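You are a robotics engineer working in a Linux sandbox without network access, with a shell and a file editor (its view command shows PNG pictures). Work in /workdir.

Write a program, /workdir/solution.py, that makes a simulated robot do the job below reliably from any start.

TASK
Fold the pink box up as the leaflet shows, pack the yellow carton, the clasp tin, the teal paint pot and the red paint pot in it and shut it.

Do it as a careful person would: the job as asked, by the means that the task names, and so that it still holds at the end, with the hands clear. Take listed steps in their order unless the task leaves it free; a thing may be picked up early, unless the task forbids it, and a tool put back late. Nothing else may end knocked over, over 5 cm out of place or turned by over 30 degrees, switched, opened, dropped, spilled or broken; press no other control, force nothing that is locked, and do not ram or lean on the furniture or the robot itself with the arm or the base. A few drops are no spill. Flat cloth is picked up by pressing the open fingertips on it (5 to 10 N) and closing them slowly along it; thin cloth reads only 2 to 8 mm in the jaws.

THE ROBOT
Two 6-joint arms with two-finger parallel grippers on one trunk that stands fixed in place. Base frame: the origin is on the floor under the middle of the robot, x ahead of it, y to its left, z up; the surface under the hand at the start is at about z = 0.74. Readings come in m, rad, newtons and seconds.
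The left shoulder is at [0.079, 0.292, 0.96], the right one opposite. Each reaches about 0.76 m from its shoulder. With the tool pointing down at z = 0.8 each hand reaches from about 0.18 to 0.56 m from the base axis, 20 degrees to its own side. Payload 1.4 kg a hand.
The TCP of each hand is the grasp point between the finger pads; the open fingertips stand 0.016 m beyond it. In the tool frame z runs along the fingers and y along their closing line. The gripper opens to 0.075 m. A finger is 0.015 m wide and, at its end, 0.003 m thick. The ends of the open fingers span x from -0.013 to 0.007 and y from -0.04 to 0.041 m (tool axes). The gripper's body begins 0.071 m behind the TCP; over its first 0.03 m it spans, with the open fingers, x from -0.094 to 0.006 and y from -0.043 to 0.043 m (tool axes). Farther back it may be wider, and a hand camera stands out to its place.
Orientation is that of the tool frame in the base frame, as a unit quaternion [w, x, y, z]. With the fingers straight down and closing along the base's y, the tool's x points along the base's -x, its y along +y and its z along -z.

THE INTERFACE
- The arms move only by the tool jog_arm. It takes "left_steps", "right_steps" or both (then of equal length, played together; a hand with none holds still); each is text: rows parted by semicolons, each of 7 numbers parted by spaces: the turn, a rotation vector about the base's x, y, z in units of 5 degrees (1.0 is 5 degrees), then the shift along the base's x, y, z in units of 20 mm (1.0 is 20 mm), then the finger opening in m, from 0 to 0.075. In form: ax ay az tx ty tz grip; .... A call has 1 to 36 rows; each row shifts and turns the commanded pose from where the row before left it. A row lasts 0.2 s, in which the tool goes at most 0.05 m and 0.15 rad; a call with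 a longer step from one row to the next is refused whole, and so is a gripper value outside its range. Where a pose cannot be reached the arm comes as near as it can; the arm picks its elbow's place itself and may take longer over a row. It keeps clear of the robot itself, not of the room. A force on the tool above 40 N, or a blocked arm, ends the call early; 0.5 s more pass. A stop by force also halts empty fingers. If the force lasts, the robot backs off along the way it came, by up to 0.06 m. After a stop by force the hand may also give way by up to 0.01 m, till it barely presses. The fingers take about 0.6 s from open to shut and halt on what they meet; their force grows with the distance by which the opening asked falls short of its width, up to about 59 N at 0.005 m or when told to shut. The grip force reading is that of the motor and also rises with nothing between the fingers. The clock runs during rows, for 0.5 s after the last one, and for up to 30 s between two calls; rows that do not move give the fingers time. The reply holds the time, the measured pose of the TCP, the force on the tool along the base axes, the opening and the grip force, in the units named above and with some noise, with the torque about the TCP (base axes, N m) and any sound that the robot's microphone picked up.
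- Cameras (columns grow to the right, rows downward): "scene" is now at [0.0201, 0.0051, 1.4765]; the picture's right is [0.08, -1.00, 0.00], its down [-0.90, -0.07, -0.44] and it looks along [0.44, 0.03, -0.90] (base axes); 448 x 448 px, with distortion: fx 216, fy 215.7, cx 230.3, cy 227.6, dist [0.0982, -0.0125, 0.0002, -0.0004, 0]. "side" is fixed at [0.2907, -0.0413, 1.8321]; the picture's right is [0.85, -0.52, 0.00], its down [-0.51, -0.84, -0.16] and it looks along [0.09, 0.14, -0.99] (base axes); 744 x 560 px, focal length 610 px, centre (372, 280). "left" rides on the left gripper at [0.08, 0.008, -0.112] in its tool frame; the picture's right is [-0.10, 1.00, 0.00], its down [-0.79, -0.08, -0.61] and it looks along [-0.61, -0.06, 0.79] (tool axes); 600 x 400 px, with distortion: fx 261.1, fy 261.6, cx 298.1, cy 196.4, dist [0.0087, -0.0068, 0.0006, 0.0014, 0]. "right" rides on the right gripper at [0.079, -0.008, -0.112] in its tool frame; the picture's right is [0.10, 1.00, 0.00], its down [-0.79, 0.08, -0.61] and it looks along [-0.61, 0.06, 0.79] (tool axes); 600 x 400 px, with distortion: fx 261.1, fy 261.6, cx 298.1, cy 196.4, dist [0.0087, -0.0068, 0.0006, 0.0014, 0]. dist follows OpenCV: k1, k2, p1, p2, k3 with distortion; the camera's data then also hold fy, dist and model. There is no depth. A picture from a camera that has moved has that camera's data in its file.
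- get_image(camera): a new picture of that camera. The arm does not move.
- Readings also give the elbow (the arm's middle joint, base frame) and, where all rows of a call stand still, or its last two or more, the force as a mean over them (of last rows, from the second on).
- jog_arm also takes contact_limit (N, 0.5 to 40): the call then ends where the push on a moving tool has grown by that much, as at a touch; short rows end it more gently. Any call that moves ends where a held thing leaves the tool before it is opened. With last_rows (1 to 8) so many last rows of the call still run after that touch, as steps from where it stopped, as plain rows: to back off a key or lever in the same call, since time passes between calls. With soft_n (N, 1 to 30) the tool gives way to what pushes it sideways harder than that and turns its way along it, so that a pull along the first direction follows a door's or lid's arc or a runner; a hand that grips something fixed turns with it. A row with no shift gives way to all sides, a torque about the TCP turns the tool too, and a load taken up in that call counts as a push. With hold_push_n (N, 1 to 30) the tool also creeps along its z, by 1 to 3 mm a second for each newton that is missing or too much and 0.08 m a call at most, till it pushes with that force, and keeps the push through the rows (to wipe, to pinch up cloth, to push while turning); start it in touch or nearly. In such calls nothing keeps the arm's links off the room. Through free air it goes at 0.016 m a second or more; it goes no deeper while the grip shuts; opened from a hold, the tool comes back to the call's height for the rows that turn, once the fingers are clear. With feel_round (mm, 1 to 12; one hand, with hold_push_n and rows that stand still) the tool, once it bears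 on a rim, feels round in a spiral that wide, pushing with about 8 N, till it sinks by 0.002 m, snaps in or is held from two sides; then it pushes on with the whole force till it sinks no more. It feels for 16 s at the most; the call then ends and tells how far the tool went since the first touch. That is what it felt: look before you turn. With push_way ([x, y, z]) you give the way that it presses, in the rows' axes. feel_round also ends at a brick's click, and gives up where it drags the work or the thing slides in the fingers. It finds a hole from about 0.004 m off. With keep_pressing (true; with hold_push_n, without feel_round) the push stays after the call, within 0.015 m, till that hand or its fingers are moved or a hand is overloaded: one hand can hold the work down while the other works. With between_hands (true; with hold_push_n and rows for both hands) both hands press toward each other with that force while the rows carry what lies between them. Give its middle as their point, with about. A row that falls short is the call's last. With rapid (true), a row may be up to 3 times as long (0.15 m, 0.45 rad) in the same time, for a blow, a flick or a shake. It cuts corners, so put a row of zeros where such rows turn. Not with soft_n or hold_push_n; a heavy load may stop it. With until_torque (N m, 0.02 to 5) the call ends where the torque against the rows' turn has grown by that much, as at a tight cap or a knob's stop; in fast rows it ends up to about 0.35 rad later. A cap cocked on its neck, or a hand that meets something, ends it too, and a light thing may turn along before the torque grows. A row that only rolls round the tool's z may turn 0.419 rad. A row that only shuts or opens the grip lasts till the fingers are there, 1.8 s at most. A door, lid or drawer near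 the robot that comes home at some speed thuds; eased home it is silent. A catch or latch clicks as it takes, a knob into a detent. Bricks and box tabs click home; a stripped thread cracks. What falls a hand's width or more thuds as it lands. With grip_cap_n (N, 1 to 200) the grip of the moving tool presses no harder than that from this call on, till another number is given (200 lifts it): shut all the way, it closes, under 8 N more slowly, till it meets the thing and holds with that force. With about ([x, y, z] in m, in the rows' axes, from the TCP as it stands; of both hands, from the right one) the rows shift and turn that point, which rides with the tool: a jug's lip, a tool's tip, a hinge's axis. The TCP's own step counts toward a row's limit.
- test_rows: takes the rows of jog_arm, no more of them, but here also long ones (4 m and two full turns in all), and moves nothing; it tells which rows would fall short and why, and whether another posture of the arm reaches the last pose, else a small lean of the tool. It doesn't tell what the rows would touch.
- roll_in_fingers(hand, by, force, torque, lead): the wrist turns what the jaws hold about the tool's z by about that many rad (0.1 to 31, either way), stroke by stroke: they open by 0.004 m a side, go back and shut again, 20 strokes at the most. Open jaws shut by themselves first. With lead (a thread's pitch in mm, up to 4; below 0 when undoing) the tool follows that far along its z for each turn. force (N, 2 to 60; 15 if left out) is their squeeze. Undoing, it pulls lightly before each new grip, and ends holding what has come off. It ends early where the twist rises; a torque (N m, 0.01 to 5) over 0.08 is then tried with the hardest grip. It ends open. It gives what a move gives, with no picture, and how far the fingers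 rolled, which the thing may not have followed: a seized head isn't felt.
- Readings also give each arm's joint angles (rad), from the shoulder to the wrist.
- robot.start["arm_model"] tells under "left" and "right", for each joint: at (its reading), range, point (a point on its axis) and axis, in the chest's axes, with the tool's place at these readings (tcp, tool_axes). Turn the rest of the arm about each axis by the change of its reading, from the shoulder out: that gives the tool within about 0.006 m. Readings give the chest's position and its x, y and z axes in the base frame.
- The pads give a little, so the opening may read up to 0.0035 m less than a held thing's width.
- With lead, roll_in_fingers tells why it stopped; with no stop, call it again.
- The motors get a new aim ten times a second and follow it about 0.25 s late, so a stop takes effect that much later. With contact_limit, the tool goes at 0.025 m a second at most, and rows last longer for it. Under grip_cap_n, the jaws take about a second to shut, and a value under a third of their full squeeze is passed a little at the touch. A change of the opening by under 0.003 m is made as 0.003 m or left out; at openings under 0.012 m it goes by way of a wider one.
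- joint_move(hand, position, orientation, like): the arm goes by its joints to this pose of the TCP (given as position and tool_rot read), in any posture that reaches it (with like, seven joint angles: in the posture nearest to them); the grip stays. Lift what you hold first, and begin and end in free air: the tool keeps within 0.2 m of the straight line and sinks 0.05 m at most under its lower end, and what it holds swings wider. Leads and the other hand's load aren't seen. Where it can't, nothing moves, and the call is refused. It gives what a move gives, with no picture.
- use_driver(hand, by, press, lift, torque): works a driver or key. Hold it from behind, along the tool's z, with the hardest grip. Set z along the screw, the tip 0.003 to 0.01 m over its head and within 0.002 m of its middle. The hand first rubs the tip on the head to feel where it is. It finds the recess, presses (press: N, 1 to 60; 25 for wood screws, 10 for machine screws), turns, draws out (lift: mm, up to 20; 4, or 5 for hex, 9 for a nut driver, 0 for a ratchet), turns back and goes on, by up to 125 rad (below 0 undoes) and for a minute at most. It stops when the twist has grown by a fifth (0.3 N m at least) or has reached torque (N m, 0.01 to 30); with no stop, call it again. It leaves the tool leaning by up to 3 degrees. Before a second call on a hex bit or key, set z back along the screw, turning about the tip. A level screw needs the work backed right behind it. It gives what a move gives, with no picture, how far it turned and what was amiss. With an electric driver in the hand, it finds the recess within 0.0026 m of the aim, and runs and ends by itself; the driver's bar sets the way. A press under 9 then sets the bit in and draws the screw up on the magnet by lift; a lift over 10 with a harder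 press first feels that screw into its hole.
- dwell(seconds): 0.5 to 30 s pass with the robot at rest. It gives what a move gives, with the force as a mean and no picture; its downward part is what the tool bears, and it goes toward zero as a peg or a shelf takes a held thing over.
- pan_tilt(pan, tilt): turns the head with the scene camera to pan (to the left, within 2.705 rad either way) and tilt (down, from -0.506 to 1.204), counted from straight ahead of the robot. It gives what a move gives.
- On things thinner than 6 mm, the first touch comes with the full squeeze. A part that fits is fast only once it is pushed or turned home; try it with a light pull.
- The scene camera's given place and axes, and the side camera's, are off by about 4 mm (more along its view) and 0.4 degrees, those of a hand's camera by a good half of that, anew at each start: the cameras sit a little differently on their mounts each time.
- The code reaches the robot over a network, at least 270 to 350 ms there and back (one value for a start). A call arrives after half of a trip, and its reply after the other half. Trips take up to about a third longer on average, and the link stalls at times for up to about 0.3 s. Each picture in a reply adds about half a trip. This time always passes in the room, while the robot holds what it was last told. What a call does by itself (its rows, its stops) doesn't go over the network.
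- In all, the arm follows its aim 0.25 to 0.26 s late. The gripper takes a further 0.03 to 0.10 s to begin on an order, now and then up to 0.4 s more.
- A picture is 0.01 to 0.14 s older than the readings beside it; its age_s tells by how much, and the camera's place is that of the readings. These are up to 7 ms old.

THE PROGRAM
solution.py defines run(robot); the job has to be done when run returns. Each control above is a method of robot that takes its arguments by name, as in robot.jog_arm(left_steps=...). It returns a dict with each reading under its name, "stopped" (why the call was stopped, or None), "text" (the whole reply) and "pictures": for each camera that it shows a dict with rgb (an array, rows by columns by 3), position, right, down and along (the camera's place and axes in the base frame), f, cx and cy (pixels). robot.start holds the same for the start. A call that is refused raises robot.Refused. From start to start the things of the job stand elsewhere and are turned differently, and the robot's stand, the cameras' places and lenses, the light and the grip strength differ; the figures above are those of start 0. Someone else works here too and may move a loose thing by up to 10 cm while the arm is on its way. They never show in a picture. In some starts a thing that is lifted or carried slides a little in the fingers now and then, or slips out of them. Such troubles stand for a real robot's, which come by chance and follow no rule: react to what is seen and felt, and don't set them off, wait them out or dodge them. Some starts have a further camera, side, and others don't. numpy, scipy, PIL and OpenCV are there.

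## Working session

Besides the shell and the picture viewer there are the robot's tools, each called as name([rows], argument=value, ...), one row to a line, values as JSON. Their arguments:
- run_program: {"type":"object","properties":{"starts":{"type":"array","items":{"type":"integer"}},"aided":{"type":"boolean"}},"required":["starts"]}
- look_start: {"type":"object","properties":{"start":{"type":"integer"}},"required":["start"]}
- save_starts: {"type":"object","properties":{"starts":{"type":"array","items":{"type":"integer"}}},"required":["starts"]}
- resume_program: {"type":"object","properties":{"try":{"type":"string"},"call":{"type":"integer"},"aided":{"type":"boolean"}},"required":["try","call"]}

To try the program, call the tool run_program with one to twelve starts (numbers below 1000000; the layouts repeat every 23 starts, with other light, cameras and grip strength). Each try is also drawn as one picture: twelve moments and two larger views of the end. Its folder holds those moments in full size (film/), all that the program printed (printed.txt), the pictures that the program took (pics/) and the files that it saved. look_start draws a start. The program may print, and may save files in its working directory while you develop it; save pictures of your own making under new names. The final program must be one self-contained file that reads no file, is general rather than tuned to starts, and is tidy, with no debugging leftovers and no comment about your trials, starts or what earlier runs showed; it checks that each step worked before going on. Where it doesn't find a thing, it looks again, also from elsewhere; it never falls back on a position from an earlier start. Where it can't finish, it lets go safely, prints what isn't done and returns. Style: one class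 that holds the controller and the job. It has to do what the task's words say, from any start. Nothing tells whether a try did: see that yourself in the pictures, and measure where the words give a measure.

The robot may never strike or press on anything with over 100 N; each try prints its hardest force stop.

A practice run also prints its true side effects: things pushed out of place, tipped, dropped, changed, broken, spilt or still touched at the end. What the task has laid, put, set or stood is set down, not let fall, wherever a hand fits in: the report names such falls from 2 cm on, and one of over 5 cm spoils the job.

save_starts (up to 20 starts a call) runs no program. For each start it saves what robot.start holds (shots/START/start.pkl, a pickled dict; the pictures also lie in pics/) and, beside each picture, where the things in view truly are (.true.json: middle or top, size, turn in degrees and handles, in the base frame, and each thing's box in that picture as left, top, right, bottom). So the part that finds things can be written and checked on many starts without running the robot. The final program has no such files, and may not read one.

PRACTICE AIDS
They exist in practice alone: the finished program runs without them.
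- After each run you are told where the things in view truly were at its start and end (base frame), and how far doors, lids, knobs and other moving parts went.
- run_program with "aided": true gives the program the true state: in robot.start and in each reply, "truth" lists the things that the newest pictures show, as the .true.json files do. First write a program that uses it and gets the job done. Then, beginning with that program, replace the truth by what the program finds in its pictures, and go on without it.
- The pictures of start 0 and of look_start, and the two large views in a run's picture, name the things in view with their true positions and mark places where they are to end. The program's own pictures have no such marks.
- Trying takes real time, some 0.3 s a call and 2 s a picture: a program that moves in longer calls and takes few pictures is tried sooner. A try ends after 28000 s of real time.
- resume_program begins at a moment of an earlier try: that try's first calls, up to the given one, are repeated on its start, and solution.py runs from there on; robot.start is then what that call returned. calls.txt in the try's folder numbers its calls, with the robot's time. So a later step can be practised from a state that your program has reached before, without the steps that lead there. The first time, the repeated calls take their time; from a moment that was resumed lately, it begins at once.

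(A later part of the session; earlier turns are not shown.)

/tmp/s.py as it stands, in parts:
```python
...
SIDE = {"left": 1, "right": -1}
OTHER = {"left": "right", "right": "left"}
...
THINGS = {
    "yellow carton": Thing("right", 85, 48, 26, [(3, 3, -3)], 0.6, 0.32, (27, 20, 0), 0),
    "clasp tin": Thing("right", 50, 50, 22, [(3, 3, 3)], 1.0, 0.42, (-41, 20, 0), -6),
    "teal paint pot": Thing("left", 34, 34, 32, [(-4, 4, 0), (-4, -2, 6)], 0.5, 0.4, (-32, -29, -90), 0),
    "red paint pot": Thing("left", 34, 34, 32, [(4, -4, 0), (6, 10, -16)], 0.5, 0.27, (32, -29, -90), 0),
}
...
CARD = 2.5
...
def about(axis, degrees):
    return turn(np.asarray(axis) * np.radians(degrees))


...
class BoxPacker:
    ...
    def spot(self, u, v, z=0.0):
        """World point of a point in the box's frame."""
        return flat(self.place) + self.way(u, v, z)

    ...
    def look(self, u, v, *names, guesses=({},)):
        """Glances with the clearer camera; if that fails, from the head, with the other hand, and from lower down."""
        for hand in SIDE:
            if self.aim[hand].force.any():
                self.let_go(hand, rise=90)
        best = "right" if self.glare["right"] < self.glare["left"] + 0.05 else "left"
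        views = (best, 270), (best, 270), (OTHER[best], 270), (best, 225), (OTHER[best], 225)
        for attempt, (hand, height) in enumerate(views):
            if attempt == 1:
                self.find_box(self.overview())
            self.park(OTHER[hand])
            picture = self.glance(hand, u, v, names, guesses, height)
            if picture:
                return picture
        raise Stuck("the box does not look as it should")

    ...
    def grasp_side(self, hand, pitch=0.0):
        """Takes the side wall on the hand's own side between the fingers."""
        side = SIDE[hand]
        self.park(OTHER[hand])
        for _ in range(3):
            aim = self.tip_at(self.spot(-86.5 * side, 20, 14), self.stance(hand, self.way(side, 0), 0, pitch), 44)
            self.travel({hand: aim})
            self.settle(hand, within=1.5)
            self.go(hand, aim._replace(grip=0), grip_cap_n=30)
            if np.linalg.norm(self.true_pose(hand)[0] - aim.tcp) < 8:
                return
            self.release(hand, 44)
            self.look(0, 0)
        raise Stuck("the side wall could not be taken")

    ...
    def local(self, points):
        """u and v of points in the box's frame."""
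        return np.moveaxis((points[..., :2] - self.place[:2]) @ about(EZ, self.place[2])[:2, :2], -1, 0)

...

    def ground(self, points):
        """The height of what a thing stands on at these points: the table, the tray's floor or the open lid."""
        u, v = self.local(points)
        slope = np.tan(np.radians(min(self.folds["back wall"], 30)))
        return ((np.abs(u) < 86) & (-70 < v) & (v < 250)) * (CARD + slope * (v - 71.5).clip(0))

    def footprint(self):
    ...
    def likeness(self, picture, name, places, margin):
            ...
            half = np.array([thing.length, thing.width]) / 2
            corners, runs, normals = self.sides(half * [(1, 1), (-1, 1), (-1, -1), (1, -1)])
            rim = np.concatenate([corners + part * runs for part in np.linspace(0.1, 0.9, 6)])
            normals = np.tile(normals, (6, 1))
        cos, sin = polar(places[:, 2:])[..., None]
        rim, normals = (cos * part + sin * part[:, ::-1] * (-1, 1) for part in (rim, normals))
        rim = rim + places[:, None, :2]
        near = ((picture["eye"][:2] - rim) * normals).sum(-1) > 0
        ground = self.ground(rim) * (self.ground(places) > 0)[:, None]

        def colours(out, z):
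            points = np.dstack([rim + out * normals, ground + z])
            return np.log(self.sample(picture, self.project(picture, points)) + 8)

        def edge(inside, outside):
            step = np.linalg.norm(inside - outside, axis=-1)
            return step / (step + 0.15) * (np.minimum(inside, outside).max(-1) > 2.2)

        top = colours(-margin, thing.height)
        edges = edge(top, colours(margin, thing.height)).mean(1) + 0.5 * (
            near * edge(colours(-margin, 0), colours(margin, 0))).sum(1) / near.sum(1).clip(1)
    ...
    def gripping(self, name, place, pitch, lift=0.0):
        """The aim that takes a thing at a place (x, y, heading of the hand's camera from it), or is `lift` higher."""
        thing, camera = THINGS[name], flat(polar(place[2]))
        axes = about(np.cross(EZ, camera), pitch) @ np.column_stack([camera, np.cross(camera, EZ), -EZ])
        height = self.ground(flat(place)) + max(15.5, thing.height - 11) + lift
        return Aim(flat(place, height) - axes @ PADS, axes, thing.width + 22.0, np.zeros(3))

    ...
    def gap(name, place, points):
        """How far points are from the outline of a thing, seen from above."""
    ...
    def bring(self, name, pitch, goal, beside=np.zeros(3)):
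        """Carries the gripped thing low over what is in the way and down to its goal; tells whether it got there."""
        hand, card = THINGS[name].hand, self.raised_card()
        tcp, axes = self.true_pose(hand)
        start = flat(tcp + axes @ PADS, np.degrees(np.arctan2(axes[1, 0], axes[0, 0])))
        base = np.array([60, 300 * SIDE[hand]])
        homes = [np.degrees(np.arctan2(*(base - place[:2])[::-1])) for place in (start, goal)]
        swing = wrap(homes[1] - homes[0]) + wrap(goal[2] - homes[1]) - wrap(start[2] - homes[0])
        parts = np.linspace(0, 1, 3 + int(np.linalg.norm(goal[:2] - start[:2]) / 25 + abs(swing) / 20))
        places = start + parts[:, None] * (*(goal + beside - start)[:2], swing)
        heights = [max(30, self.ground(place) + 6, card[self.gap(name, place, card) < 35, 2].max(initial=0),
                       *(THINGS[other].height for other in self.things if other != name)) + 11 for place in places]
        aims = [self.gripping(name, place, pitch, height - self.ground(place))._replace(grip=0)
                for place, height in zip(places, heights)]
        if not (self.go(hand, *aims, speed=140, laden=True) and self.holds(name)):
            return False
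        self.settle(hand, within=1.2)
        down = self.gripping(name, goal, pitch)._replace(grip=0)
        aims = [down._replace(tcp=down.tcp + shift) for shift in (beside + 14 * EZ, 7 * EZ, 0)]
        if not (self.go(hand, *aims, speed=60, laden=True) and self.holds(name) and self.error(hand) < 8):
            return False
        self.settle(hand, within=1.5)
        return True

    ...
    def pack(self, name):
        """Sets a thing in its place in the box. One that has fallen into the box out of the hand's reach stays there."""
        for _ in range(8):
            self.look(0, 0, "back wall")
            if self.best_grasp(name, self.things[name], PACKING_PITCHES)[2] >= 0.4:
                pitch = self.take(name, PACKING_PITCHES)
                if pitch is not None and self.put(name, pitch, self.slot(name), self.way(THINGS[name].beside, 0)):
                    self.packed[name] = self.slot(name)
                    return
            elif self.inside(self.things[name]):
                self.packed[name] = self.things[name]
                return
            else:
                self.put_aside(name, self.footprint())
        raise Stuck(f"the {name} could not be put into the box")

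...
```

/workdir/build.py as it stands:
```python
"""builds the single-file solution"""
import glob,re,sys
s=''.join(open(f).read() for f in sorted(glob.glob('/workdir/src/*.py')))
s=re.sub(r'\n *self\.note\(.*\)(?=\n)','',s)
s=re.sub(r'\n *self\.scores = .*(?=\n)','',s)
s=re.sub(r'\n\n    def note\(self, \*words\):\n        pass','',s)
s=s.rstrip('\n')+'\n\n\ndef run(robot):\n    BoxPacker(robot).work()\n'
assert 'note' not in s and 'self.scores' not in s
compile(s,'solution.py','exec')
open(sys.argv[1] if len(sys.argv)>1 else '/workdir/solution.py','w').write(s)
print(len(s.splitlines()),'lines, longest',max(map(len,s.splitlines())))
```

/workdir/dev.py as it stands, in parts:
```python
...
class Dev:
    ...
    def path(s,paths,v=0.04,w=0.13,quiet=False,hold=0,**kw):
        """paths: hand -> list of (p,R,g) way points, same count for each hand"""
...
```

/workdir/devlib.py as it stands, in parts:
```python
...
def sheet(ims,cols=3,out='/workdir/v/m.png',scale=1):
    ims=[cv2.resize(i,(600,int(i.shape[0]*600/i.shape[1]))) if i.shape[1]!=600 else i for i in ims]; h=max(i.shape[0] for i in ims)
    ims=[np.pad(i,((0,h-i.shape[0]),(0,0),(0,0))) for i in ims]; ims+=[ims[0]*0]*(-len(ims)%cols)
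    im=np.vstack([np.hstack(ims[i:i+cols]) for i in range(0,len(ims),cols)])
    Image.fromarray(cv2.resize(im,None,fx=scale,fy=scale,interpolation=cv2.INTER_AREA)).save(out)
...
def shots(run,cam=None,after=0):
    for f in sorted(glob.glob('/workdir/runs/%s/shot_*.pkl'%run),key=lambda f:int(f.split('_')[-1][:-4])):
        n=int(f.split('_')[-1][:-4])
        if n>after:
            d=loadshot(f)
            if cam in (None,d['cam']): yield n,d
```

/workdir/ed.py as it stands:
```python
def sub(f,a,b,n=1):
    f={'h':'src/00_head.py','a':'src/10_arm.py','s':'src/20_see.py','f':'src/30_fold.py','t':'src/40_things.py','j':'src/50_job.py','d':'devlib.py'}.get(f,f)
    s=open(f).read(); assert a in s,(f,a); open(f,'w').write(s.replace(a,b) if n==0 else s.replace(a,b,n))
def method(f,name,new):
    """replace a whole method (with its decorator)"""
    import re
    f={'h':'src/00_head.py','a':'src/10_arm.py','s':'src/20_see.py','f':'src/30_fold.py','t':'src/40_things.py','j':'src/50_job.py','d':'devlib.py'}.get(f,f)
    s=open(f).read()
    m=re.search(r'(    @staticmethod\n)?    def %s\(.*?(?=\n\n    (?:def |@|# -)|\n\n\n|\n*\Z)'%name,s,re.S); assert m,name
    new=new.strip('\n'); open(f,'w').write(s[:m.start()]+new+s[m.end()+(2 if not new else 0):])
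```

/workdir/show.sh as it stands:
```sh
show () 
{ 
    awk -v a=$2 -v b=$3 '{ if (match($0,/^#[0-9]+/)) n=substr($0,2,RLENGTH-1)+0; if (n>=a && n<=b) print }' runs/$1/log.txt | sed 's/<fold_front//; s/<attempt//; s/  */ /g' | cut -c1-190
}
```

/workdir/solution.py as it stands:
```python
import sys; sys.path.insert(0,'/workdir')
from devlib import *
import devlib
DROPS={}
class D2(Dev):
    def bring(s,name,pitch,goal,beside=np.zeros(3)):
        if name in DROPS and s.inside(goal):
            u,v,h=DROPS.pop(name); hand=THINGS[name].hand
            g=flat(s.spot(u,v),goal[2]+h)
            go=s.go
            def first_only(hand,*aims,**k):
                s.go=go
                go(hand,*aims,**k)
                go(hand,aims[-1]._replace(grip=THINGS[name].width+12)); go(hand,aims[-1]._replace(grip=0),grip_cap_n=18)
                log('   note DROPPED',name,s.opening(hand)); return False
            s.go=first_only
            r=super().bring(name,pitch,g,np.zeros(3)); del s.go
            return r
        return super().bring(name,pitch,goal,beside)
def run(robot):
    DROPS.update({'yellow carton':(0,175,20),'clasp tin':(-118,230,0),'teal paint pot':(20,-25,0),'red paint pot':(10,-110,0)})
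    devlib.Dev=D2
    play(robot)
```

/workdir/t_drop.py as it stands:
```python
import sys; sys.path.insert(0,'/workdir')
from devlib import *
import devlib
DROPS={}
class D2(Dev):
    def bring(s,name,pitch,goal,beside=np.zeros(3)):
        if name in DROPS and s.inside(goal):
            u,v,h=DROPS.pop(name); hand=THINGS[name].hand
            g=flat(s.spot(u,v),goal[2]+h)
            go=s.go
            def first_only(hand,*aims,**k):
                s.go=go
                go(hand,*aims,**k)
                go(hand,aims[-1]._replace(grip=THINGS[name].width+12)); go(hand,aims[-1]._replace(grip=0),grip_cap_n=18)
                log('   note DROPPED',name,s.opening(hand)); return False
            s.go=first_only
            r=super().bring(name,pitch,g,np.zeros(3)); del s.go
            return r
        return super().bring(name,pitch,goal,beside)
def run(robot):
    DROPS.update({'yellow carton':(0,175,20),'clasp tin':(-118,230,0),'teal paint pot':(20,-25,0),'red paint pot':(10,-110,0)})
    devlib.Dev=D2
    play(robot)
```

resume_program(try="083_start103", call=363, aided=true)

```text
start 103: the program ran to its end; ended at 1280 s after 309 calls; force stops 2, the hardest at 52 N; side effects: none; picture: runs/087_start103/film.png
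truly, at the start (base frame, m): pink box middle [0.401, -0.045, 0.741], turned -85.0 degrees; yellow carton middle [0.39, -0.256, 0.753], turned 164.0 degrees; pink box inside top [0.402, -0.045, 0.743], turned -85.0 degrees; clasp tin middle [0.626, -0.236, 0.751], turned -83.0 degrees; teal paint pot middle [0.258, 0.203, 0.756], turned -8.0 degrees; red paint pot middle [0.453, 0.166, 0.756], turned 67.0 degrees; pink box left front ear middle [0.295, 0.056, 0.741], turned to -0.0 degrees (shut 90.0, open 0.0); pink box left side middle [0.392, 0.064, 0.741], turned to 0.0 degrees (shut 90.0, open 0.0); pink box right front ear middle [0.313, -0.162, 0.741], turned to -0.0 degrees (shut 90.0, open 0.0); pink box front wall middle [0.307, -0.053, 0.741], turned to -0.0 degrees (shut 90.0, open 0.0); pink box wall top middle [0.281, -0.055, 0.741], turned to -0.0 degrees (shut 90.0, open 0.0); pink box inner wall middle [0.255, -0.057, 0.741], turned to 0.0 degrees (shut 90.0, open 0.0); pink box left back ear middle [0.485, 0.071, 0.741], turned to 0.0 degrees (shut 90.0, open 0.0); pink box right side middle [0.41, -0.154, 0.741], turned to 0.0 degrees (shut 90.0, open 0.0); pink box back wall middle [0.494, -0.037, 0.741], turned to -0.0 degrees (shut 90.0, open 0.0); pink box right back ear middle [0.503, -0.146, 0.741], turned to 0.0 degrees (shut 90.0, open 0.0)
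truly, at the end (base frame, m): pink box middle [0.423, 0.128, 0.741], turned -178.0 degrees; yellow carton middle [0.401, 0.123, 0.756], turned -179.0 degrees; pink box inside top [0.423, 0.127, 0.743], turned -178.0 degrees; clasp tin middle [0.48, 0.149, 0.754], turned -179.0 degrees; teal paint pot middle [0.447, 0.175, 0.759], turned -36.0 degrees; red paint pot middle [0.394, 0.172, 0.76], turned -180.0 degrees; green clay dish middle [0.29, 0.376, 0.751], turned -90.0 degrees; pink box right lid wing middle [0.344, 0.123, 0.784], turned to 98.6 degrees (shut 90.0, open 0.0); pink box wall top middle [0.421, 0.197, 0.787], turned to 83.1 degrees (shut 90.0, open 0.0); pink box right side middle [0.336, 0.125, 0.764], turned to 88.8 degrees (shut 90.0, open 0.0); pink box front wall middle [0.421, 0.2, 0.764], turned to 89.4 degrees (shut 90.0, open 0.0); pink box inner wall middle [0.421, 0.193, 0.765], turned to 95.9 degrees (shut 90.0, open 0.0); price tag middle [0.375, 0.42, 0.765], turned -90.0 degrees; pink box lid middle [0.423, 0.119, 0.8], turned to 82.4 degrees (shut 90.0, open 0.0); pink clay dish middle [0.29, 0.464, 0.751], turned -90.0 degrees; card holder middle [0.375, 0.42, 0.747], turned -90.0 degrees
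truly, parts that move: pink box left front ear turns from 90 (shut) to 0 (open) degrees: -0 at the start, -0 to 89.6 on the way, 89.6 at the end; pink box left side turns from 90 (shut) to 0 (open) degrees: 0 at the start, 0 to 89.7 on the way, 89.5 at the end; pink box right front ear turns from 90 (shut) to 0 (open) degrees: -0 at the start, -0 to 89.6 on the way, 89.6 at the end; pink box front wall turns from 90 (shut) to 0 (open) degrees: -0 at the start, -0 to 89.5 on the way, 89.4 at the end; pink box wall top turns from 90 (shut) to 0 (open) degrees: -0 at the start, -0 to 83.2 on the way, 83.1 at the end; pink box inner wall turns from 90 (shut) to 0 (open) degrees: 0 at the start, 0 to 97.3 on the way, 95.9 at the end; pink box left back ear turns from 90 (shut) to 0 (open) degrees: 0 at the start, 0 to 90 on the way, 89.3 at the end; pink box right side turns from 90 (shut) to 0 (open) degrees: 0 at the start, 0 to 88.8 on the way, 88.8 at the end
Trouble: something keeps the lid from coming down
Trouble: the jaws did not get round the back of the box
Trouble: the lid did not stay shut
pack_all#589 FAIL#672 close: Stuck('gave up') t1279
```

```bash
cd /workdir; grep -h "LOOK\|MARK\|>>\|note\|TROUBLE" runs/087_start103/log.txt | cut -c1-150 | head -70
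```

```text
   LOOK #370 share 0.78 [ 400.6   32.2 -180.5] err [  -4.4    3.2 -359.5] BW 14/14
   note seen yellow carton [ 331.5 -404.     0. ] 0.59 4.12 T [ 338. -402.  179.]
   note seen yellow carton [ 331.  -405.5    0. ] 0.6 1.58 T [ 338. -402.  179.]
   >> #377 stopped in row 8 (right hand): the held thing left the tool; the commanded pose is now the measured one
   note DROPPED yellow carton 0.0
   LOOK #389 share 0.19 [ 413.8   29.7 -178.2] err [  -3.2  -85.3 -357.2] BW 109/17
   LOOK #396 share 0.78 [ 414.9  118.  -181.5] err [  -2.1    3.  -360.5] BW 18/17
   note seen yellow carton [ 346.5 -336.     2. ] 0.68 2.5 T [ 353. -334. -178.]
   note seen yellow carton [ 345.5 -337.     2. ] 0.68 1.41 T [ 353. -334. -178.]
   LOOK #414 share 0.77 [ 416.6  119.  -181.6] err [  -1.4    3.  -360.6] BW 18/17
   note seen clasp tin [ 546.  -319.5    0. ] 0.71 3.04 T [ 552. -319.  -83.]
   note seen clasp tin [ 546.5 -320.5    0. ] 0.7 1.12 T [ 552. -319.  -83.]
   >> #423 heard: thud
   note DROPPED clasp tin 0.0
   note head clasp tin [ 511.  -150.3    0. ] 0.51 T [ 509. -147.  -84.]
   LOOK #434 share 0.78 [ 415.9  118.7 -181.4] err [  -2.1    2.7 -360.4] BW 17/17
   note seen clasp tin [ 504.5 -149.8    0. ] 0.7 6.52 T [ 509. -147.  -84.]
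   note seen clasp tin [ 504.5 -149.8    0. ] 0.66 0.0 T [ 509. -147.  -84.]
   LOOK #455 share 0.77 [ 416.7  119.3 -181.6] err [  -1.3    3.3 -360.6] BW 18/17
   note seen teal paint pot [250.5 203.5   0. ] 0.77 3.16 T [258. 203.  -8.]
   note seen teal paint pot [251.5 204.5   0. ] 0.77 1.41 T [258. 203.  -8.]
   note DROPPED teal paint pot 0.0
   LOOK #476 share 0.78 [ 416.   119.1 -181.5] err [  -2.     3.1 -360.5] BW 18/17
   note seen teal paint pot [396.3 145.1   0. ] 0.69 2.06 T [402. 146. -24.]
   note seen teal paint pot [396.3 145.1   0. ] 0.73 0.0 T [402. 146. -24.]
   LOOK #493 share 0.75 [ 416.7  119.3 -181.6] err [  -1.3    3.3 -360.6] BW 18/17
   note seen red paint pot [440.5 231.5   0. ] 0.58 3.54 T [447. 230.  66.]
   note seen red paint pot [439.  233.5   0. ] 0.54 2.5 T [447. 230.  66.]
   >> #502 stopped in row 3 (left hand): the force on the tool passed its limit at 52 N (the readings are from after the stop); the commanded pose is 
   LOOK #513 share 0.78 [ 415.9  118.6 -181.4] err [  -2.1    2.6 -360.4] BW 18/17
   note seen red paint pot [440.5 229.5   0. ] 0.79 2.55 T [447. 230.  66.]
   note seen red paint pot [440.5 230.5   0. ] 0.78 1.0 T [447. 230.  66.]
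   note DROPPED red paint pot 0.0
   LOOK #535 share 0.74 [ 415.   118.8 -181.3] err [  -3.     2.8 -360.3] BW 18/17
   note seen red paint pot [420.6 210.4   0. ] 0.71 4.12 T [ 427.  212. -100.]
   note seen red paint pot [419.6 212.9   0. ] 0.72 2.69 T [ 427.  212. -100.]
   LOOK #555 share 0.77 [ 419.   112.  -179.3] err [-2.   3.  -0.3] BW 11/12
   note seen red paint pot [419.1 214.4   0. ] 0.7 1.58 T [427. 215. -76.]
   note seen red paint pot [419.1 214.4   0. ] 0.64 0.0 T [427. 215. -76.]
   LOOK #576 share 0.78 [ 417.9  109.6 -178.9] err [-3.1  2.6  0.1] 
   note showing 0.56 0.35 0.72 0.34
   LOOK #578 share 0.75 [ 419.9  111.6 -178.9] err [-1.1  4.6  0.1] 
   note showing 0.40 0.35 0.61 0.34
   LOOK #585 share 0.74 [ 420.   110.7 -179. ] err [-1.   3.7 -0. ] BW 11/12
   LOOK #588 share 0.77 [ 416.3  110.8 -178.6] err [-4.7  3.8  0.4] 
   note showing 0.56 0.72 0.35 0.63
== MARK pack_all call 589 t1111 LS=90 RS=89 LBE=84 RBE=86 FW=89 WT=83 IW=96 BW=12 LID=-2 RW=99 | 421 107 1 y-179 t0
   TROUBLE #607 Stuck('something keeps the lid from coming down') ['attempt', 'close', 'tuck_flap']
   LOOK #618 share 0.69 [ 423.2  120.3 -180.4] err [   3.2    4.3 -360.4] BW 79/86 LID 85/81
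   LOOK #618 share 0.58 [ 423.2  120.3 -180.4] err [   3.2    4.3 -360.4] BW 79/86 LID 86/81
   TROUBLE #624 Stuck('the jaws did not get round the back of the box') ['attempt', 'close', 'swing_lid']
   LOOK #635 share 0.72 [ 424.   121.  -180.5] err [   4.     5.  -360.5] BW 79/86 LID 85/80
   LOOK #635 share 0.61 [ 424.   121.  -180.4] err [   4.     5.  -360.4] BW 79/86 LID 90/80
   >> #657 stopped in row 3 (left hand): the force on the tool passed its limit at 44 N (the readings are from after the stop); the commanded pose is 
   LOOK #664 share 0.72 [ 426.5  133.8 -178.3] err [ 3.5  5.8 -0.3] BW 80/86 LID 87/82
   LOOK #664 share 0.61 [ 426.5  133.8 -178.3] err [ 3.5  5.8 -0.3] BW 79/86 LID 88/82
   note showing 0.25 0.13 0.19 0.26
   TROUBLE #664 Stuck('the lid did not stay shut') ['attempt', 'close']
```

```bash
cd /workdir && . ./show.sh; show 087_start103 372 390 | cut -c1-200; python - <<'E'
import sys; sys.path.insert(0,'/workdir')
from devlib import *
for k,d in shots('087_start103',after=365):
    T=d['T']; b=T['pink box']; R=about(EZ,b['yaw'])[:2,:2]
    print(k,d['cam'],'box',np.array(b['centre'][:2])*1e3,b['yaw'],*['%s %s z%.0f'%(n[:4],((np.array(T[n]['centre'][:2])-b['centre'][:2])*1e3)@R,T[n]['centre'][2]*1e3-740) for n in THINGS if n in d['fresh']]) if k in (370,373,384,389,396,414,434,455,476,479,493,513,535,555,576) else None
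E
```

```text
#373 t684 travel<spy<take r tip [ 66.5 436.5 51. ] err [ 1.1 -0.5 0. ] F [1 0 2] w70 | 405 29 1 y179 t0
 note seen yellow carton [ 331. -405.5 0. ] 0.6 1.58 T [ 338. -402. 179.]
#375 t686 grip<take<pack r tip [ 65.6 438.6 6.1] err [-0.3 0.1 0.1] F [1 0 3] w70 | 405 29 1 y179 t0
#376 t689 grip<take<pack r tip [ 65.8 438.3 5.7] err [-0.2 -0.2 -0.3] F [-1 0 0] w47 | 405 29 1 y179 t0
 >> #377 stopped in row 8 (right hand): the held thing left the tool; the commanded pose is now the measured one
#377 t692 STOP r tip [ 41.3 330.8 63. ] err [0. 0. 0.] F [ 0 1 -1] w30 | 405 29 1 y179 t0
#378 t694 r tip [ 0. 177.7 90.1] err [-0.4 2.5 -0.8] F [ 5 3 -1] w60 BW=17 | 417 115 1 y179 t0
#379 t698 r tip [ 0.2 177.7 90.4] err [-0.2 2.5 -0.5] F [0 0 0] w0 | 417 115 1 y179 t0
 note DROPPED yellow carton 0.0
#380 t699 release<put<pack r tip [ 0.2 177.7 90.4] err [-0.2 2.5 -0.5] F [0 0 0] w0 | 417 115 1 y179 t0
#381 t701 release<put<pack r tip [ 0.2 177.7 90.4] err [-0.2 2.5 -0.5] F [0 0 0] w57 | 417 115 1 y179 t0
#382 t702 release<put<pack r tip [ 1.7 174.9 158.6] err [ 1.2 -0.3 -2.3] F [-2 -1 -1] w57 | 417 115 1 y179 t0
#383 t704 travel<park<overview r tip [141.7 314.1 264.9] err [-0.6 0.5 -0. ] F [-1 0 2] w57 | 417 115 1 y179 t0
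#384 t707 travel<swing_aside<overview l tip [ 193.7 -391.2 265.9] err [ 1.8 -1. 0.9] F [-1 -1 2] w0 r tip [185.6 457.9 264.9] err [ 1.6 -0.1 -0.1] F [ 2 -2 -3] w57 | 417 115 1 y179 t0
#387 t711 travel<park<overview l tip [ 146.9 -245. 265.3] err [-0.5 1.3 0.4] F [-2 0 1] w0 r tip [143.1 315. 265.3] err [0.9 1.5 0.4] F [ 0 0 -1] w57 | 417 115 1 y179 t0
#388 t724 travel<glance<look r tip [ 30.4 -6.3 151.3] err [0.8 2. 1.6] F [ 5 6 -3] w0 | 417 115 1 y179 t0
 LOOK #389 share 0.19 [ 413.8 29.7 -178.2] err [ -3.2 -85.3 -357.2] BW 109/17
#390 t729 travel<park<overview r tip [143.4 313.1 266. ] err [ 1.2 -0.4 1.1] F [-2 -1 2] w0 | 417 115 1 y179 t0
370 right box [405.  29.] 179.0 yell [ 59.5 432.1] z13 clas [-153.1  345.4] z11 teal [ 150.  -171.4] z16 red  [ -38.5 -201.7] z16
389 right box [417. 115.] 179.0 yell [ 56.2 450. ] z13 clas [-142.6  431.6] z11 teal [160.5 -85.2] z16 red  [ -28.  -115.5] z16
396 right box [417. 115.] 179.0 yell [ 56.2 450. ] z13 clas [-142.6  431.6] z11 teal [160.5 -85.2] z16 red  [ -28.  -115.5] z16
414 right box [418. 116.] 179.0 yell [23.6 21.4] z16 clas [-141.6  432.6] z11 teal [161.5 -84.2] z16 red  [ -27.  -114.5] z16
434 right box [418. 116.] 179.0 yell [23.6 21.4] z16 clas [-95.6 261.4] z11 teal [161.5 -84.2] z16 red  [ -27.  -114.5] z16
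455 right box [418. 116.] 179.0 yell [23.6 21.4] z16 clas [-50.3  19.1] z14 teal [161.5 -84.2] z16 red  [ -27.  -114.5] z16
476 right box [418. 116.] 179.0 yell [23.6 21.4] z16 clas [-50.3  19.1] z14 teal [ 16.5 -29.7] z19 red  [ -27.  -114.5] z16
479 left box [418. 116.] 179.0 yell [23.6 21.4] z16 clas [-50.3  19.1] z14 teal [ 16.5 -29.7] z19 red  [ -27.  -114.5] z16
493 right box [418. 116.] 179.0 yell [23.6 21.4] z16 clas [-50.3  19.1] z14 teal [-34.4 -32.6] z19 red  [ -27.  -114.5] z16
513 right box [418. 116.] 179.0 yell [23.6 21.4] z16 clas [-50.3  19.1] z14 teal [-34.4 -32.6] z19 red  [ -27.  -114.5] z16
535 right box [418. 116.] 179.0 yell [23.6 21.4] z16 clas [-50.3  19.1] z14 teal [-34.4 -32.6] z19 red  [ -7.3 -96.1] z16
555 right box [421. 109.] -179.0 yell [21.9 -4.4] z16 clas [-59.3 -15. ] z14 teal [-30.8 -45.5] z19 red  [  -7.8 -105.9] z16
576 right box [421. 107.] -179.0 yell [22.1  5.6] z16 clas [-59.3 -14. ] z14 teal [-29.8 -44.5] z19 red  [ 26.2 -43.5] z20
```

```bash
cd /workdir && python - <<'E'
s=open('t_drop.py').read()
s=s.replace("                go(hand,*aims,**k)\n","                if not go(hand,*aims,**k): DROPS[name]=(u,v,h); return False\n")
s=s.replace("DROPS.update({'yellow carton':(0,175,20),'clasp tin':(-118,230,0),'teal paint pot':(20,-25,0),'red paint pot':(10,-110,0)})","DROPS.update({'yellow carton':(10,180,20),'clasp tin':(-20,200,0)})")
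open('t_drop.py','w').write(s)
E
cp t_drop.py solution.py
```

```text
(no output)
```

resume_program(try="083_start103", call=363, aided=true)

```text
start 103: the program ran to its end; ended at 1037 s after 180 calls; force stops 0; side effects: none; picture: runs/088_start103/film.png
truly, at the start (base frame, m): pink box middle [0.401, -0.045, 0.741], turned -85.0 degrees; yellow carton middle [0.39, -0.256, 0.753], turned 164.0 degrees; pink box inside top [0.402, -0.045, 0.743], turned -85.0 degrees; clasp tin middle [0.626, -0.236, 0.751], turned -83.0 degrees; teal paint pot middle [0.258, 0.203, 0.756], turned -8.0 degrees; red paint pot middle [0.453, 0.166, 0.756], turned 67.0 degrees; pink box left front ear middle [0.295, 0.056, 0.741], turned to -0.0 degrees (shut 90.0, open 0.0); pink box left side middle [0.392, 0.064, 0.741], turned to 0.0 degrees (shut 90.0, open 0.0); pink box right front ear middle [0.313, -0.162, 0.741], turned to -0.0 degrees (shut 90.0, open 0.0); pink box front wall middle [0.307, -0.053, 0.741], turned to -0.0 degrees (shut 90.0, open 0.0); pink box wall top middle [0.281, -0.055, 0.741], turned to -0.0 degrees (shut 90.0, open 0.0); pink box inner wall middle [0.255, -0.057, 0.741], turned to 0.0 degrees (shut 90.0, open 0.0); pink box left back ear middle [0.485, 0.071, 0.741], turned to 0.0 degrees (shut 90.0, open 0.0); pink box right side middle [0.41, -0.154, 0.741], turned to 0.0 degrees (shut 90.0, open 0.0); pink box back wall middle [0.494, -0.037, 0.741], turned to -0.0 degrees (shut 90.0, open 0.0); pink box right back ear middle [0.503, -0.146, 0.741], turned to 0.0 degrees (shut 90.0, open 0.0)
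truly, at the end (base frame, m): pink box middle [0.412, 0.179, 0.756], turned 164.0 degrees; yellow carton middle [0.398, -0.177, 0.753], turned -178.0 degrees; pink box inside top [0.412, 0.177, 0.757], turned 164.0 degrees; clasp tin middle [0.552, -0.319, 0.751], turned -83.0 degrees; teal paint pot middle [0.258, 0.203, 0.756], turned -8.0 degrees; red paint pot middle [0.452, 0.258, 0.756], turned 64.0 degrees; pink box right side middle [0.328, 0.198, 0.779], turned to 91.7 degrees (shut 90.0, open 0.0); pink box wall top middle [0.428, 0.234, 0.815], turned to 81.7 degrees (shut 90.0, open 0.0); pink box front wall middle [0.43, 0.242, 0.794], turned to 89.4 degrees (shut 90.0, open 0.0); pink box inner wall middle [0.428, 0.235, 0.793], turned to 97.3 degrees (shut 90.0, open 0.0); green clay dish middle [0.29, 0.376, 0.751], turned -90.0 degrees; pink box right back ear middle [0.334, 0.125, 0.763], turned to 85.8 degrees (shut 90.0, open 0.0); price tag middle [0.375, 0.42, 0.765], turned -90.0 degrees; stepped side panel middle [0.5, 0.382, 0.854], turned -90.0 degrees; pink clay dish middle [0.29, 0.464, 0.751], turned -90.0 degrees; card holder middle [0.375, 0.42, 0.747], turned -90.0 degrees
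truly, parts that move: pink box left front ear turns from 90 (shut) to 0 (open) degrees: -0 at the start, -0 to 89.6 on the way, 89.6 at the end; pink box left side turns from 90 (shut) to 0 (open) degrees: 0 at the start, 0 to 91.7 on the way, 91.6 at the end; pink box right front ear turns from 90 (shut) to 0 (open) degrees: -0 at the start, -0 to 89.6 on the way, 89.6 at the end; pink box front wall turns from 90 (shut) to 0 (open) degrees: -0 at the start, -0 to 89.4 on the way, 89.4 at the end; pink box wall top turns from 90 (shut) to 0 (open) degrees: -0 at the start, -0 to 81.7 on the way, 81.7 at the end; pink box inner wall turns from 90 (shut) to 0 (open) degrees: 0 at the start, 0 to 97.3 on the way, 97.3 at the end; pink box left back ear turns from 90 (shut) to 0 (open) degrees: 0 at the start, 0 to 90.4 on the way, 85.5 at the end; pink box right side turns from 90 (shut) to 0 (open) degrees: 0 at the start, 0 to 91.9 on the way, 91.7 at the end
Trouble: an arm was stopped on its way
Trouble: an arm was stopped on its way
Trouble: an arm was stopped on its way
FAIL#543 pack_all: Stuck('gave up') t1037
```

```bash
cd /workdir; grep -h "LOOK\|MARK\|>>\|note\|TROUBLE" runs/088_start103/log.txt | cut -c1-150 | head -50
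```

```text
   LOOK #370 share 0.78 [ 401.1   31.7 -180.6] err [  -3.9    2.7 -359.6] BW 15/14
   note seen yellow carton [ 331.5 -404.     0. ] 0.58 4.12 T [ 338. -402.  179.]
   note seen yellow carton [ 330.5 -405.5    0. ] 0.6 1.8 T [ 338. -402.  179.]
   note DROPPED yellow carton 0.0
   note head yellow carton [ 386.8 -148.6    7. ] 0.59 T [ 394. -146. -159.]
   LOOK #389 share 0.64 [ 403.9   24.6 -182.1] err [-0.1 -3.4 -2.1] BW 7/16
   note seen yellow carton [ 380.8 -143.6   19. ] 0.39 7.81 T [ 394. -146. -159.]
   note seen yellow carton [ 377.3 -147.1   20. ] 0.36 4.95 T [ 394. -146. -159.]
   note seen yellow carton [ 382.8 -151.6   19. ] 0.39 7.11 T [ 394. -146. -159.]
   note seen yellow carton [ 383.3 -152.1   20. ] 0.39 0.71 T [ 394. -146. -159.]
   LOOK #417 share 0.65 [ 419.1   57.9 -194.6] err [  -1.9   -4.1 -360.6] BW 7/12
   note seen yellow carton [ 397.  -141.6   28. ] 0.45 1.58 T [ 403. -141. -152.]
   note seen yellow carton [ 397.  -142.1   27. ] 0.45 0.5 T [ 403. -141. -152.]
   LOOK #443 share 0.06 [ 408.7   50.7 -199.3] err [  -3.3 -119.3 -363.3] BW 100/13
   LOOK #450 share 0.61 [431.4 175.  158.3] err [19.4  5.  -5.7] BW 5/13
   >> #451 the right forearm leant on something, up to 11 N
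   note seen yellow carton [ 393.6 -142.3   27. ] 0.72 2.92 T [ 400. -142. -153.]
   note seen yellow carton [ 394.1 -142.8   26. ] 0.73 0.71 T [ 400. -142. -153.]
   >> #466 the right forearm leant on something, up to 13 N | stopped in row 13 (right hand): the arm was blocked; the commanded pose is now the measu
   LOOK #467 share 0.60 [428.6 188.9 159.6] err [16.6  9.9 -4.4] BW 6/13
   note seen yellow carton [ 392.5 -176.5    1. ] 0.7 2.55 T [ 398. -175. -179.]
   note seen yellow carton [ 391.5 -176.5    1. ] 0.69 1.0 T [ 398. -175. -179.]
   LOOK #496 share 0.59 [431.9 183.1 157.7] err [19.9  4.1 -6.3] BW 5/14
   >> #497 right hand out of reach, approached as far as the arm can: row 2 (row 2: the arm would meet the other arm; short by 0.036 m and 0.035 rad) 
   TROUBLE #497 Stuck('an arm was stopped on its way') ['attempt', 'pack_all', 'pack', 'take', 'spy', 'travel']
   >> #498 the right forearm leant on something, up to 6 N
   >> #499 the right forearm leant on something, up to 4 N
   >> #500 left hand out of reach, approached as far as the arm can: row 1 (row 1: the arm would meet the other arm; short by 0.025 m and 0.0 rad) | t
   >> #501 the right forearm leant on something, up to 8 N
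   >> #502 the right forearm leant on something, up to 9 N
   >> #503 the right forearm leant on something, up to 8 N
   LOOK #514 share 0.59 [432.7 183.6 157.4] err [20.7  4.6 -6.6] BW 6/14
   >> #515 the right forearm leant on something, up to 27 N | stopped in row 4 (right hand): the arm was blocked; the commanded pose is now the measur
   TROUBLE #515 Stuck('an arm was stopped on its way') ['attempt', 'pack_all', 'pack', 'take', 'spy', 'travel']
   >> #518 left hand out of reach, approached as far as the arm can: row 2 (row 2: the arm would meet the other arm; short by 0.035 m and 0.0 rad) | t
   >> #519 the right forearm leant on something, up to 6 N
   >> #520 the right forearm leant on something, up to 6 N
   >> #521 the right forearm leant on something, up to 6 N
   LOOK #532 share 0.59 [432.8 184.6 156.9] err [20.8  5.6 -7.1] BW 6/14
   >> #533 right hand out of reach, approached as far as the arm can: row 1 (row 1: the arm would meet the other arm; short by 0.005 m and 0.017 rad) 
   TROUBLE #533 Stuck('an arm was stopped on its way') ['attempt', 'pack_all', 'pack', 'put_aside', 'take', 'spy', 'travel']
   >> #534 the right forearm leant on something, up to 4 N
   >> #535 the right forearm leant on something, up to 5 N
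   >> #536 left hand out of reach, approached as far as the arm can: row 1 (row 1: the arm would meet the other arm; short by 0.027 m and 0.0 rad) | t
   >> #537 the right forearm leant on something, up to 8 N
   >> #538 the right forearm leant on something, up to 8 N
   >> #539 the right forearm leant on something, up to 8 N
```

```bash
cd /workdir && . ./show.sh; show 088_start103 399 444 | grep -v "travel<park\|swing_aside\|note" | cut -c1-190; python - <<'E'
import sys; sys.path.insert(0,'/workdir')
from devlib import *
ims=[]
for k,d in shots('088_start103',after=385):
    if k<425 and d['cam']!='scene': ims.append(d['pic']['rgb']); print(k,end=' ')
sheet([ims[0],ims[1],ims[4],ims[5]],cols=2)
E
```

```text
#400 t742 grip<take<pack r tip [ 14.9 179.2 21.3] err [ 0.4 1.6 -0.5] F [1 0 2] w70 | 404 28 21 y-180 t16
#401 t745 grip<take<pack r tip [ 15.2 178.9 21.2] err [ 0.7 1.4 -0.6] F [3 2 5] w47 | 404 27 21 y-180 t16
#402 t748 bring r tip [28.3 21.3 64.2] err [0.8 1.1 0.5] F [ 2 5 -2] w47 RBE=105 | 419 69 1 y163 t0
#403 t749 settle<bring r tip [27.5 20.5 64.3] err [0.1 0.5 0.5] F [-2 -3 -1] w47 | 420 70 1 y162 t0
#404 t751 bring r tip [28.1 19.8 24.5] err [ 0.6 -0.1 16. ] F [ 4 5 31] w47 LS=92 RS=92 LBE=90 RBE=111 BW=5 | 426 71 1 y162 t0
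#405 t754 bring r tip [ 15.6 179.3 72.8] err [ 1.2 1.8 -0.9] F [ 1 0 -2] w47 LBE=86 RBE=87 BW=12 | 424 70 5 y162 t3
#406 t755 settle<bring r tip [ 14.9 177.3 74.1] err [ 0.4 -0.2 0.4] F [ 3 3 -1] w47 | 424 70 4 y162 t2
#407 t757 bring r tip [ 6.5 174.1 27. ] err [-7.5 -3.2 5.1] F [ 0 1 10] w47 LW=66 FL=51 | 421 66 16 y165 t12
#408 t758 release<put<pack r tip [ 6.4 174. 26.9] err [-7.6 -3.3 5. ] F [0 0 9] w47 | 421 66 16 y165 t12
#409 t759 release<put<pack r tip [ 10.6 175.6 24.1] err [-3.7 -1.8 2.3] F [1 0 2] w57 LW=79 | 421 62 16 y166 t12
#410 t760 release<put<pack r tip [ 14.6 176.2 90.1] err [ 0.1 -1.3 -1.6] F [ 0 0 -4] w57 | 421 62 16 y166 t12
#416 t784 travel<glance<look r tip [ 30.9 -3.8 150. ] err [1. 3.6 0.3] F [ 4 6 -2] w0 | 421 62 16 y166 t12
 LOOK #417 share 0.65 [ 419.1 57.9 -194.6] err [ -1.9 -4.1 -360.6] BW 7/12
#418 t788 travel<spy<take r tip [-25.6 201.6 84.1] err [-0.6 1. -1. ] F [2 3 3] w70 | 421 62 16 y166 t12
#419 t788 settle<spy<take r tip [-24.4 201.1 84.5] err [ 0.6 0.5 -0.7] F [-4 -3 0] w70 | 421 62 16 y166 t12
#421 t790 travel<spy<take r tip [-24.2 203.8 69.9] err [ 0.9 1.4 -0.5] F [0 0 1] w70 | 421 62 16 y166 t12
#422 t791 settle<spy<take r tip [-23.4 203.8 69. ] err [ 1.6 1.5 -1.4] F [ 1 0 -2] w70 | 421 62 16 y166 t12
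#423 t792 settle<spy<take r tip [-25.9 201.9 71.3] err [-0.9 -0.3 1. ] F [7 5 0] w70 | 421 62 16 y166 t12
#425 t795 grip<take<put_aside r tip [-26.3 201.7 26.3] err [-1.3 -1. 0.9] F [ 0 -1 2] w70 | 421 62 16 y166 t12
#426 t797 grip<take<put_aside r tip [-25.8 201.2 24.8] err [-0.7 -1.3 -0.5] F [-1 -1 2] w47 | 420 62 16 y166 t12
#427 t801 bring r tip [-45.3 341.8 51.1] err [-3.9 -0.5 0.5] F [-1 -1 1] w47 | 420 60 1 y166 t0
#428 t802 settle<bring r tip [-42.8 342.4 50.5] err [-1.4 -0.1 -0.2] F [-3 0 -2] w47 | 420 60 1 y166 t0
#429 t803 settle<bring r tip [-40.7 342.7 50.4] err [ 0.6 0.2 -0.3] F [-5 -2 -2] w47 | 420 60 1 y166 t0
#430 t804 bring r tip [-41.1 342.9 18.4] err [ 0.2 0.3 10.7] F [-5 -1 19] w47 | 420 60 1 y166 t0
#431 t808 bring r tip [-23.5 204.4 77.4] err [1.6 1.6 1.8] F [5 4 0] w47 BW=14 | 413 154 1 y164 t0
#432 t809 settle<bring r tip [-25. 202.4 76.1] err [ 0.1 -0.3 0.5] F [5 3 0] w47 | 413 155 1 y164 t0
#433 t811 bring r tip [-25. 202.9 24.8] err [-0. 0.2 -0.6] F [2 1 2] w47 | 412 165 16 y165 t12
#434 t812 release<put<put_aside r tip [-24.9 202.9 24.5] err [ 0.1 0.2 -0.9] F [1 1 0] w47 | 412 165 16 y165 t12
#435 t813 release<put<put_aside r tip [-22.9 204.7 22.9] err [ 2. 1.9 -2.6] F [-4 -5 -1] w57 | 412 169 17 y164 t12
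#436 t814 release<put<put_aside r tip [-22.8 203.4 94.5] err [ 2.2 0.6 -1. ] F [ 0 0 -4] w57 | 412 170 16 y164 t12
#442 t839 travel<glance<look r tip [ 50.1 6.3 157.7] err [ 0.7 2.2 -0.4] F [ 3 8 -2] w0 | 412 170 16 y164 t12
 LOOK #443 share 0.06 [ 408.7 50.7 -199.3] err [ -3.3 -119.3 -363.3] BW 100/13
389 392 394 397 399 417 420 424 
```

View /workdir/v/m.png

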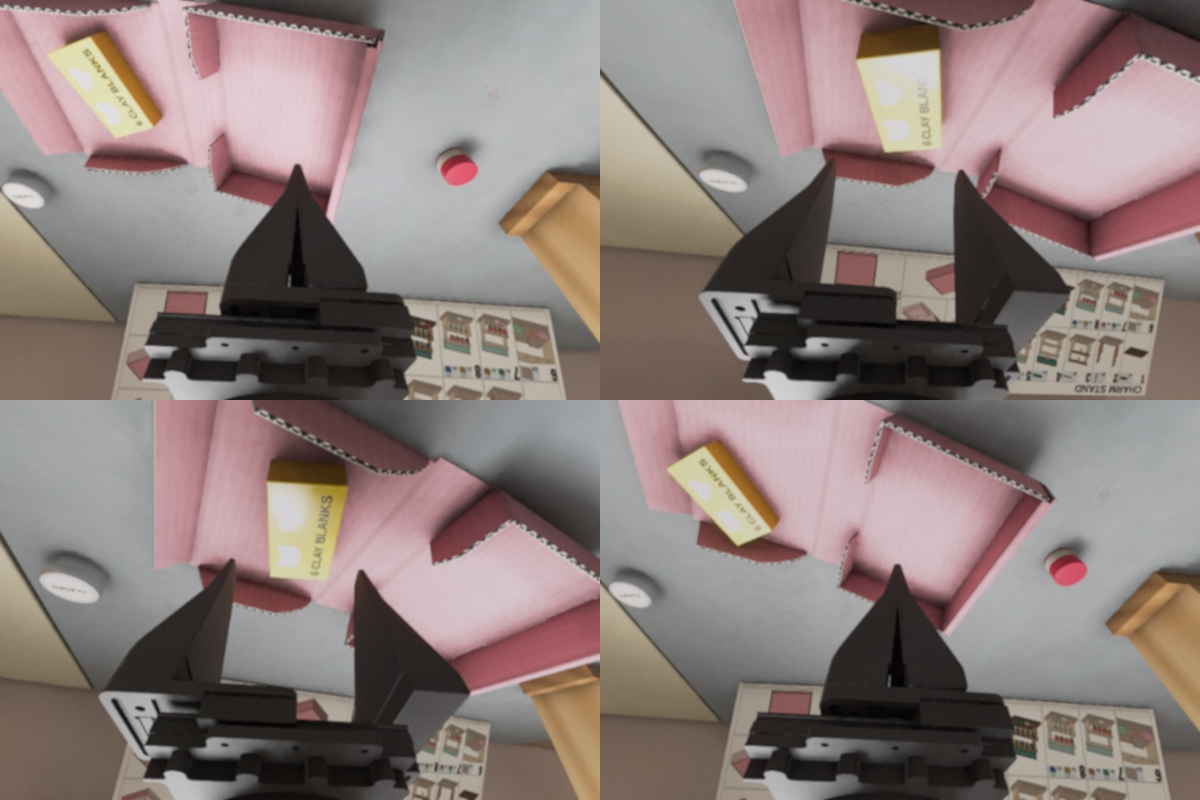

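```bash
cd /workdir && cat > e4.py <<'E'
from ed import *
method('t','ground','''
    def ground(self, points):
        """The height of what a thing stands on at these points: the table, or the floor or lid, which it weighs down."""
        u, v = self.local(points)
        return CARD * ((np.abs(u) < 86) & (-70 < v) & (v < 250))
''')
sub('t','self.look(0, 0, "back wall")\n            if self.best','self.look(0, 0)\n            if self.best')
sub('t','''        ground = self.ground(rim) * (self.ground(places) > 0)[:, None]

        def colours(out, z):
            points = np.dstack([rim + out * normals, ground + z])
''','''        ground = np.broadcast_to(self.ground(places)[:, None], near.shape)

        def colours(out, z):
            points = np.dstack([rim + out * normals, ground + z])
''')
sub('t','''heights = [max(30, self.ground(place) + 6, card[self.gap(name, place, card) < 35, 2].max(initial=0),
                       *(THINGS[other].height for other in self.things if other != name)) + 11 for place in places]
        aims = [self.gripping(name, place, pitch, height - self.ground(place))._replace(grip=0)
                for place, height in zip(places, heights)]
''','''heights = [card[self.gap(name, place, card) < 35, 2].max(initial=32) + 11 for place in places]
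        aims = [self.gripping(name, place, pitch, height - self.ground(place))._replace(grip=0)
                for place, height in zip(places, heights)]
''')
sub('s','''        best = "right" if self.glare["right"] < self.glare["left"] + 0.05 else "left"
''','''        best = "right" if self.glare["right"] < self.glare["left"] + 0.05 else "left"
        if SIDE[best] * self.spot(u, v)[1] < -140:
            best = OTHER[best]
''')
sub('s','"""Glances with the clearer camera; if that fails, from the head, with the other hand, and from lower down."""','"""Glances with the clearer or the nearer camera; if that fails, from the head, with the other, and from lower."""')
E
PYTHONPATH=/workdir python e4.py && python build.py /tmp/s.py; grep -n "self.look(" src/*.py | cut -c1-170; grep -h "travel<glance<look" runs/083_*/log.txt | awk '{print $4}' | sort | uniq -c
```

```text
1749 lines, longest 125
src/30_fold.py:88:            self.look(0, 20)
src/30_fold.py:186:            self.look(0, 0, *sides)
src/30_fold.py:194:            self.look(0, 0, *sides)
src/30_fold.py:204:            self.look(0, v, *steps)
src/30_fold.py:260:            self.look(0, 0)
src/30_fold.py:360:            self.look(0, -40, "front wall", guesses=(SPRUNG, TRAY))
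src/30_fold.py:428:        self.look(0, 40, "back wall")
src/30_fold.py:438:        self.look(0, 100, "back wall")
src/40_things.py:391:            self.look(0, 0)
src/50_job.py:32:                scores = self.showing(self.look(0, v))
src/50_job.py:44:            self.look(0, 0, "back wall", "lid", guesses=(SHUT, AJAR))
src/50_job.py:48:        picture = self.look(0, 0, "back wall", "lid", guesses=(SHUT, AJAR))
    192 r
```

resume_program(try="083_start103", call=363, aided=true)

```text
start 103: the program ran to its end; ended at 1070 s after 221 calls; force stops 0; side effects: none; picture: runs/089_start103/film.png
truly, at the start (base frame, m): pink box middle [0.401, -0.045, 0.741], turned -85.0 degrees; yellow carton middle [0.39, -0.256, 0.753], turned 164.0 degrees; pink box inside top [0.402, -0.045, 0.743], turned -85.0 degrees; clasp tin middle [0.626, -0.236, 0.751], turned -83.0 degrees; teal paint pot middle [0.258, 0.203, 0.756], turned -8.0 degrees; red paint pot middle [0.453, 0.166, 0.756], turned 67.0 degrees; pink box left front ear middle [0.295, 0.056, 0.741], turned to -0.0 degrees (shut 90.0, open 0.0); pink box left side middle [0.392, 0.064, 0.741], turned to 0.0 degrees (shut 90.0, open 0.0); pink box right front ear middle [0.313, -0.162, 0.741], turned to -0.0 degrees (shut 90.0, open 0.0); pink box front wall middle [0.307, -0.053, 0.741], turned to -0.0 degrees (shut 90.0, open 0.0); pink box wall top middle [0.281, -0.055, 0.741], turned to -0.0 degrees (shut 90.0, open 0.0); pink box inner wall middle [0.255, -0.057, 0.741], turned to 0.0 degrees (shut 90.0, open 0.0); pink box left back ear middle [0.485, 0.071, 0.741], turned to 0.0 degrees (shut 90.0, open 0.0); pink box right side middle [0.41, -0.154, 0.741], turned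 to 0.0 degrees (shut 90.0, open 0.0); pink box back wall middle [0.494, -0.037, 0.741], turned to -0.0 degrees (shut 90.0, open 0.0); pink box right back ear middle [0.503, -0.146, 0.741], turned to 0.0 degrees (shut 90.0, open 0.0)
truly, at the end (base frame, m): pink box middle [0.411, 0.038, 0.741], turned 180.0 degrees; yellow carton middle [0.387, 0.018, 0.756], turned -178.0 degrees; pink box inside top [0.411, 0.036, 0.743], turned 180.0 degrees; clasp tin middle [0.456, 0.017, 0.754], turned 112.0 degrees; teal paint pot middle [0.444, 0.068, 0.759], turned -24.0 degrees; red paint pot middle [0.381, 0.068, 0.759], turned -10.0 degrees; green clay dish middle [0.29, 0.376, 0.751], turned -90.0 degrees; price tag middle [0.375, 0.42, 0.765], turned -90.0 degrees; stepped side panel middle [0.5, 0.382, 0.854], turned -90.0 degrees; pink box wall top middle [0.412, 0.106, 0.787], turned to 81.7 degrees (shut 90.0, open 0.0); pink clay dish middle [0.29, 0.464, 0.751], turned -90.0 degrees; card holder middle [0.375, 0.42, 0.747], turned -90.0 degrees; pink box front wall middle [0.412, 0.109, 0.764], turned to 89.4 degrees (shut 90.0, open 0.0); pink box inner wall middle [0.412, 0.102, 0.765], turned to 97.3 degrees (shut 90.0, open 0.0); stepped side panel middle [0.5, 0.458, 0.854], turned -90.0 degrees; pink box right side middle [0.325, 0.038, 0.764], turned to 89.5 degrees (shut 90.0, open 0.0)
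truly, parts that move: pink box left front ear turns from 90 (shut) to 0 (open) degrees: -0 at the start, -0 to 89.6 on the way, 89.6 at the end; pink box left side turns from 90 (shut) to 0 (open) degrees: 0 at the start, 0 to 89.7 on the way, 89.6 at the end; pink box right front ear turns from 90 (shut) to 0 (open) degrees: -0 at the start, -0 to 89.6 on the way, 89.6 at the end; pink box front wall turns from 90 (shut) to 0 (open) degrees: -0 at the start, -0 to 89.4 on the way, 89.4 at the end; pink box wall top turns from 90 (shut) to 0 (open) degrees: -0 at the start, -0 to 81.7 on the way, 81.7 at the end; pink box inner wall turns from 90 (shut) to 0 (open) degrees: 0 at the start, 0 to 97.3 on the way, 97.3 at the end; pink box left back ear turns from 90 (shut) to 0 (open) degrees: 0 at the start, 0 to 90 on the way, 89.4 at the end; pink box right side turns from 90 (shut) to 0 (open) degrees: 0 at the start, 0 to 89.5 on the way, 89.5 at the end
pack_all#547 close#576 t1070
```

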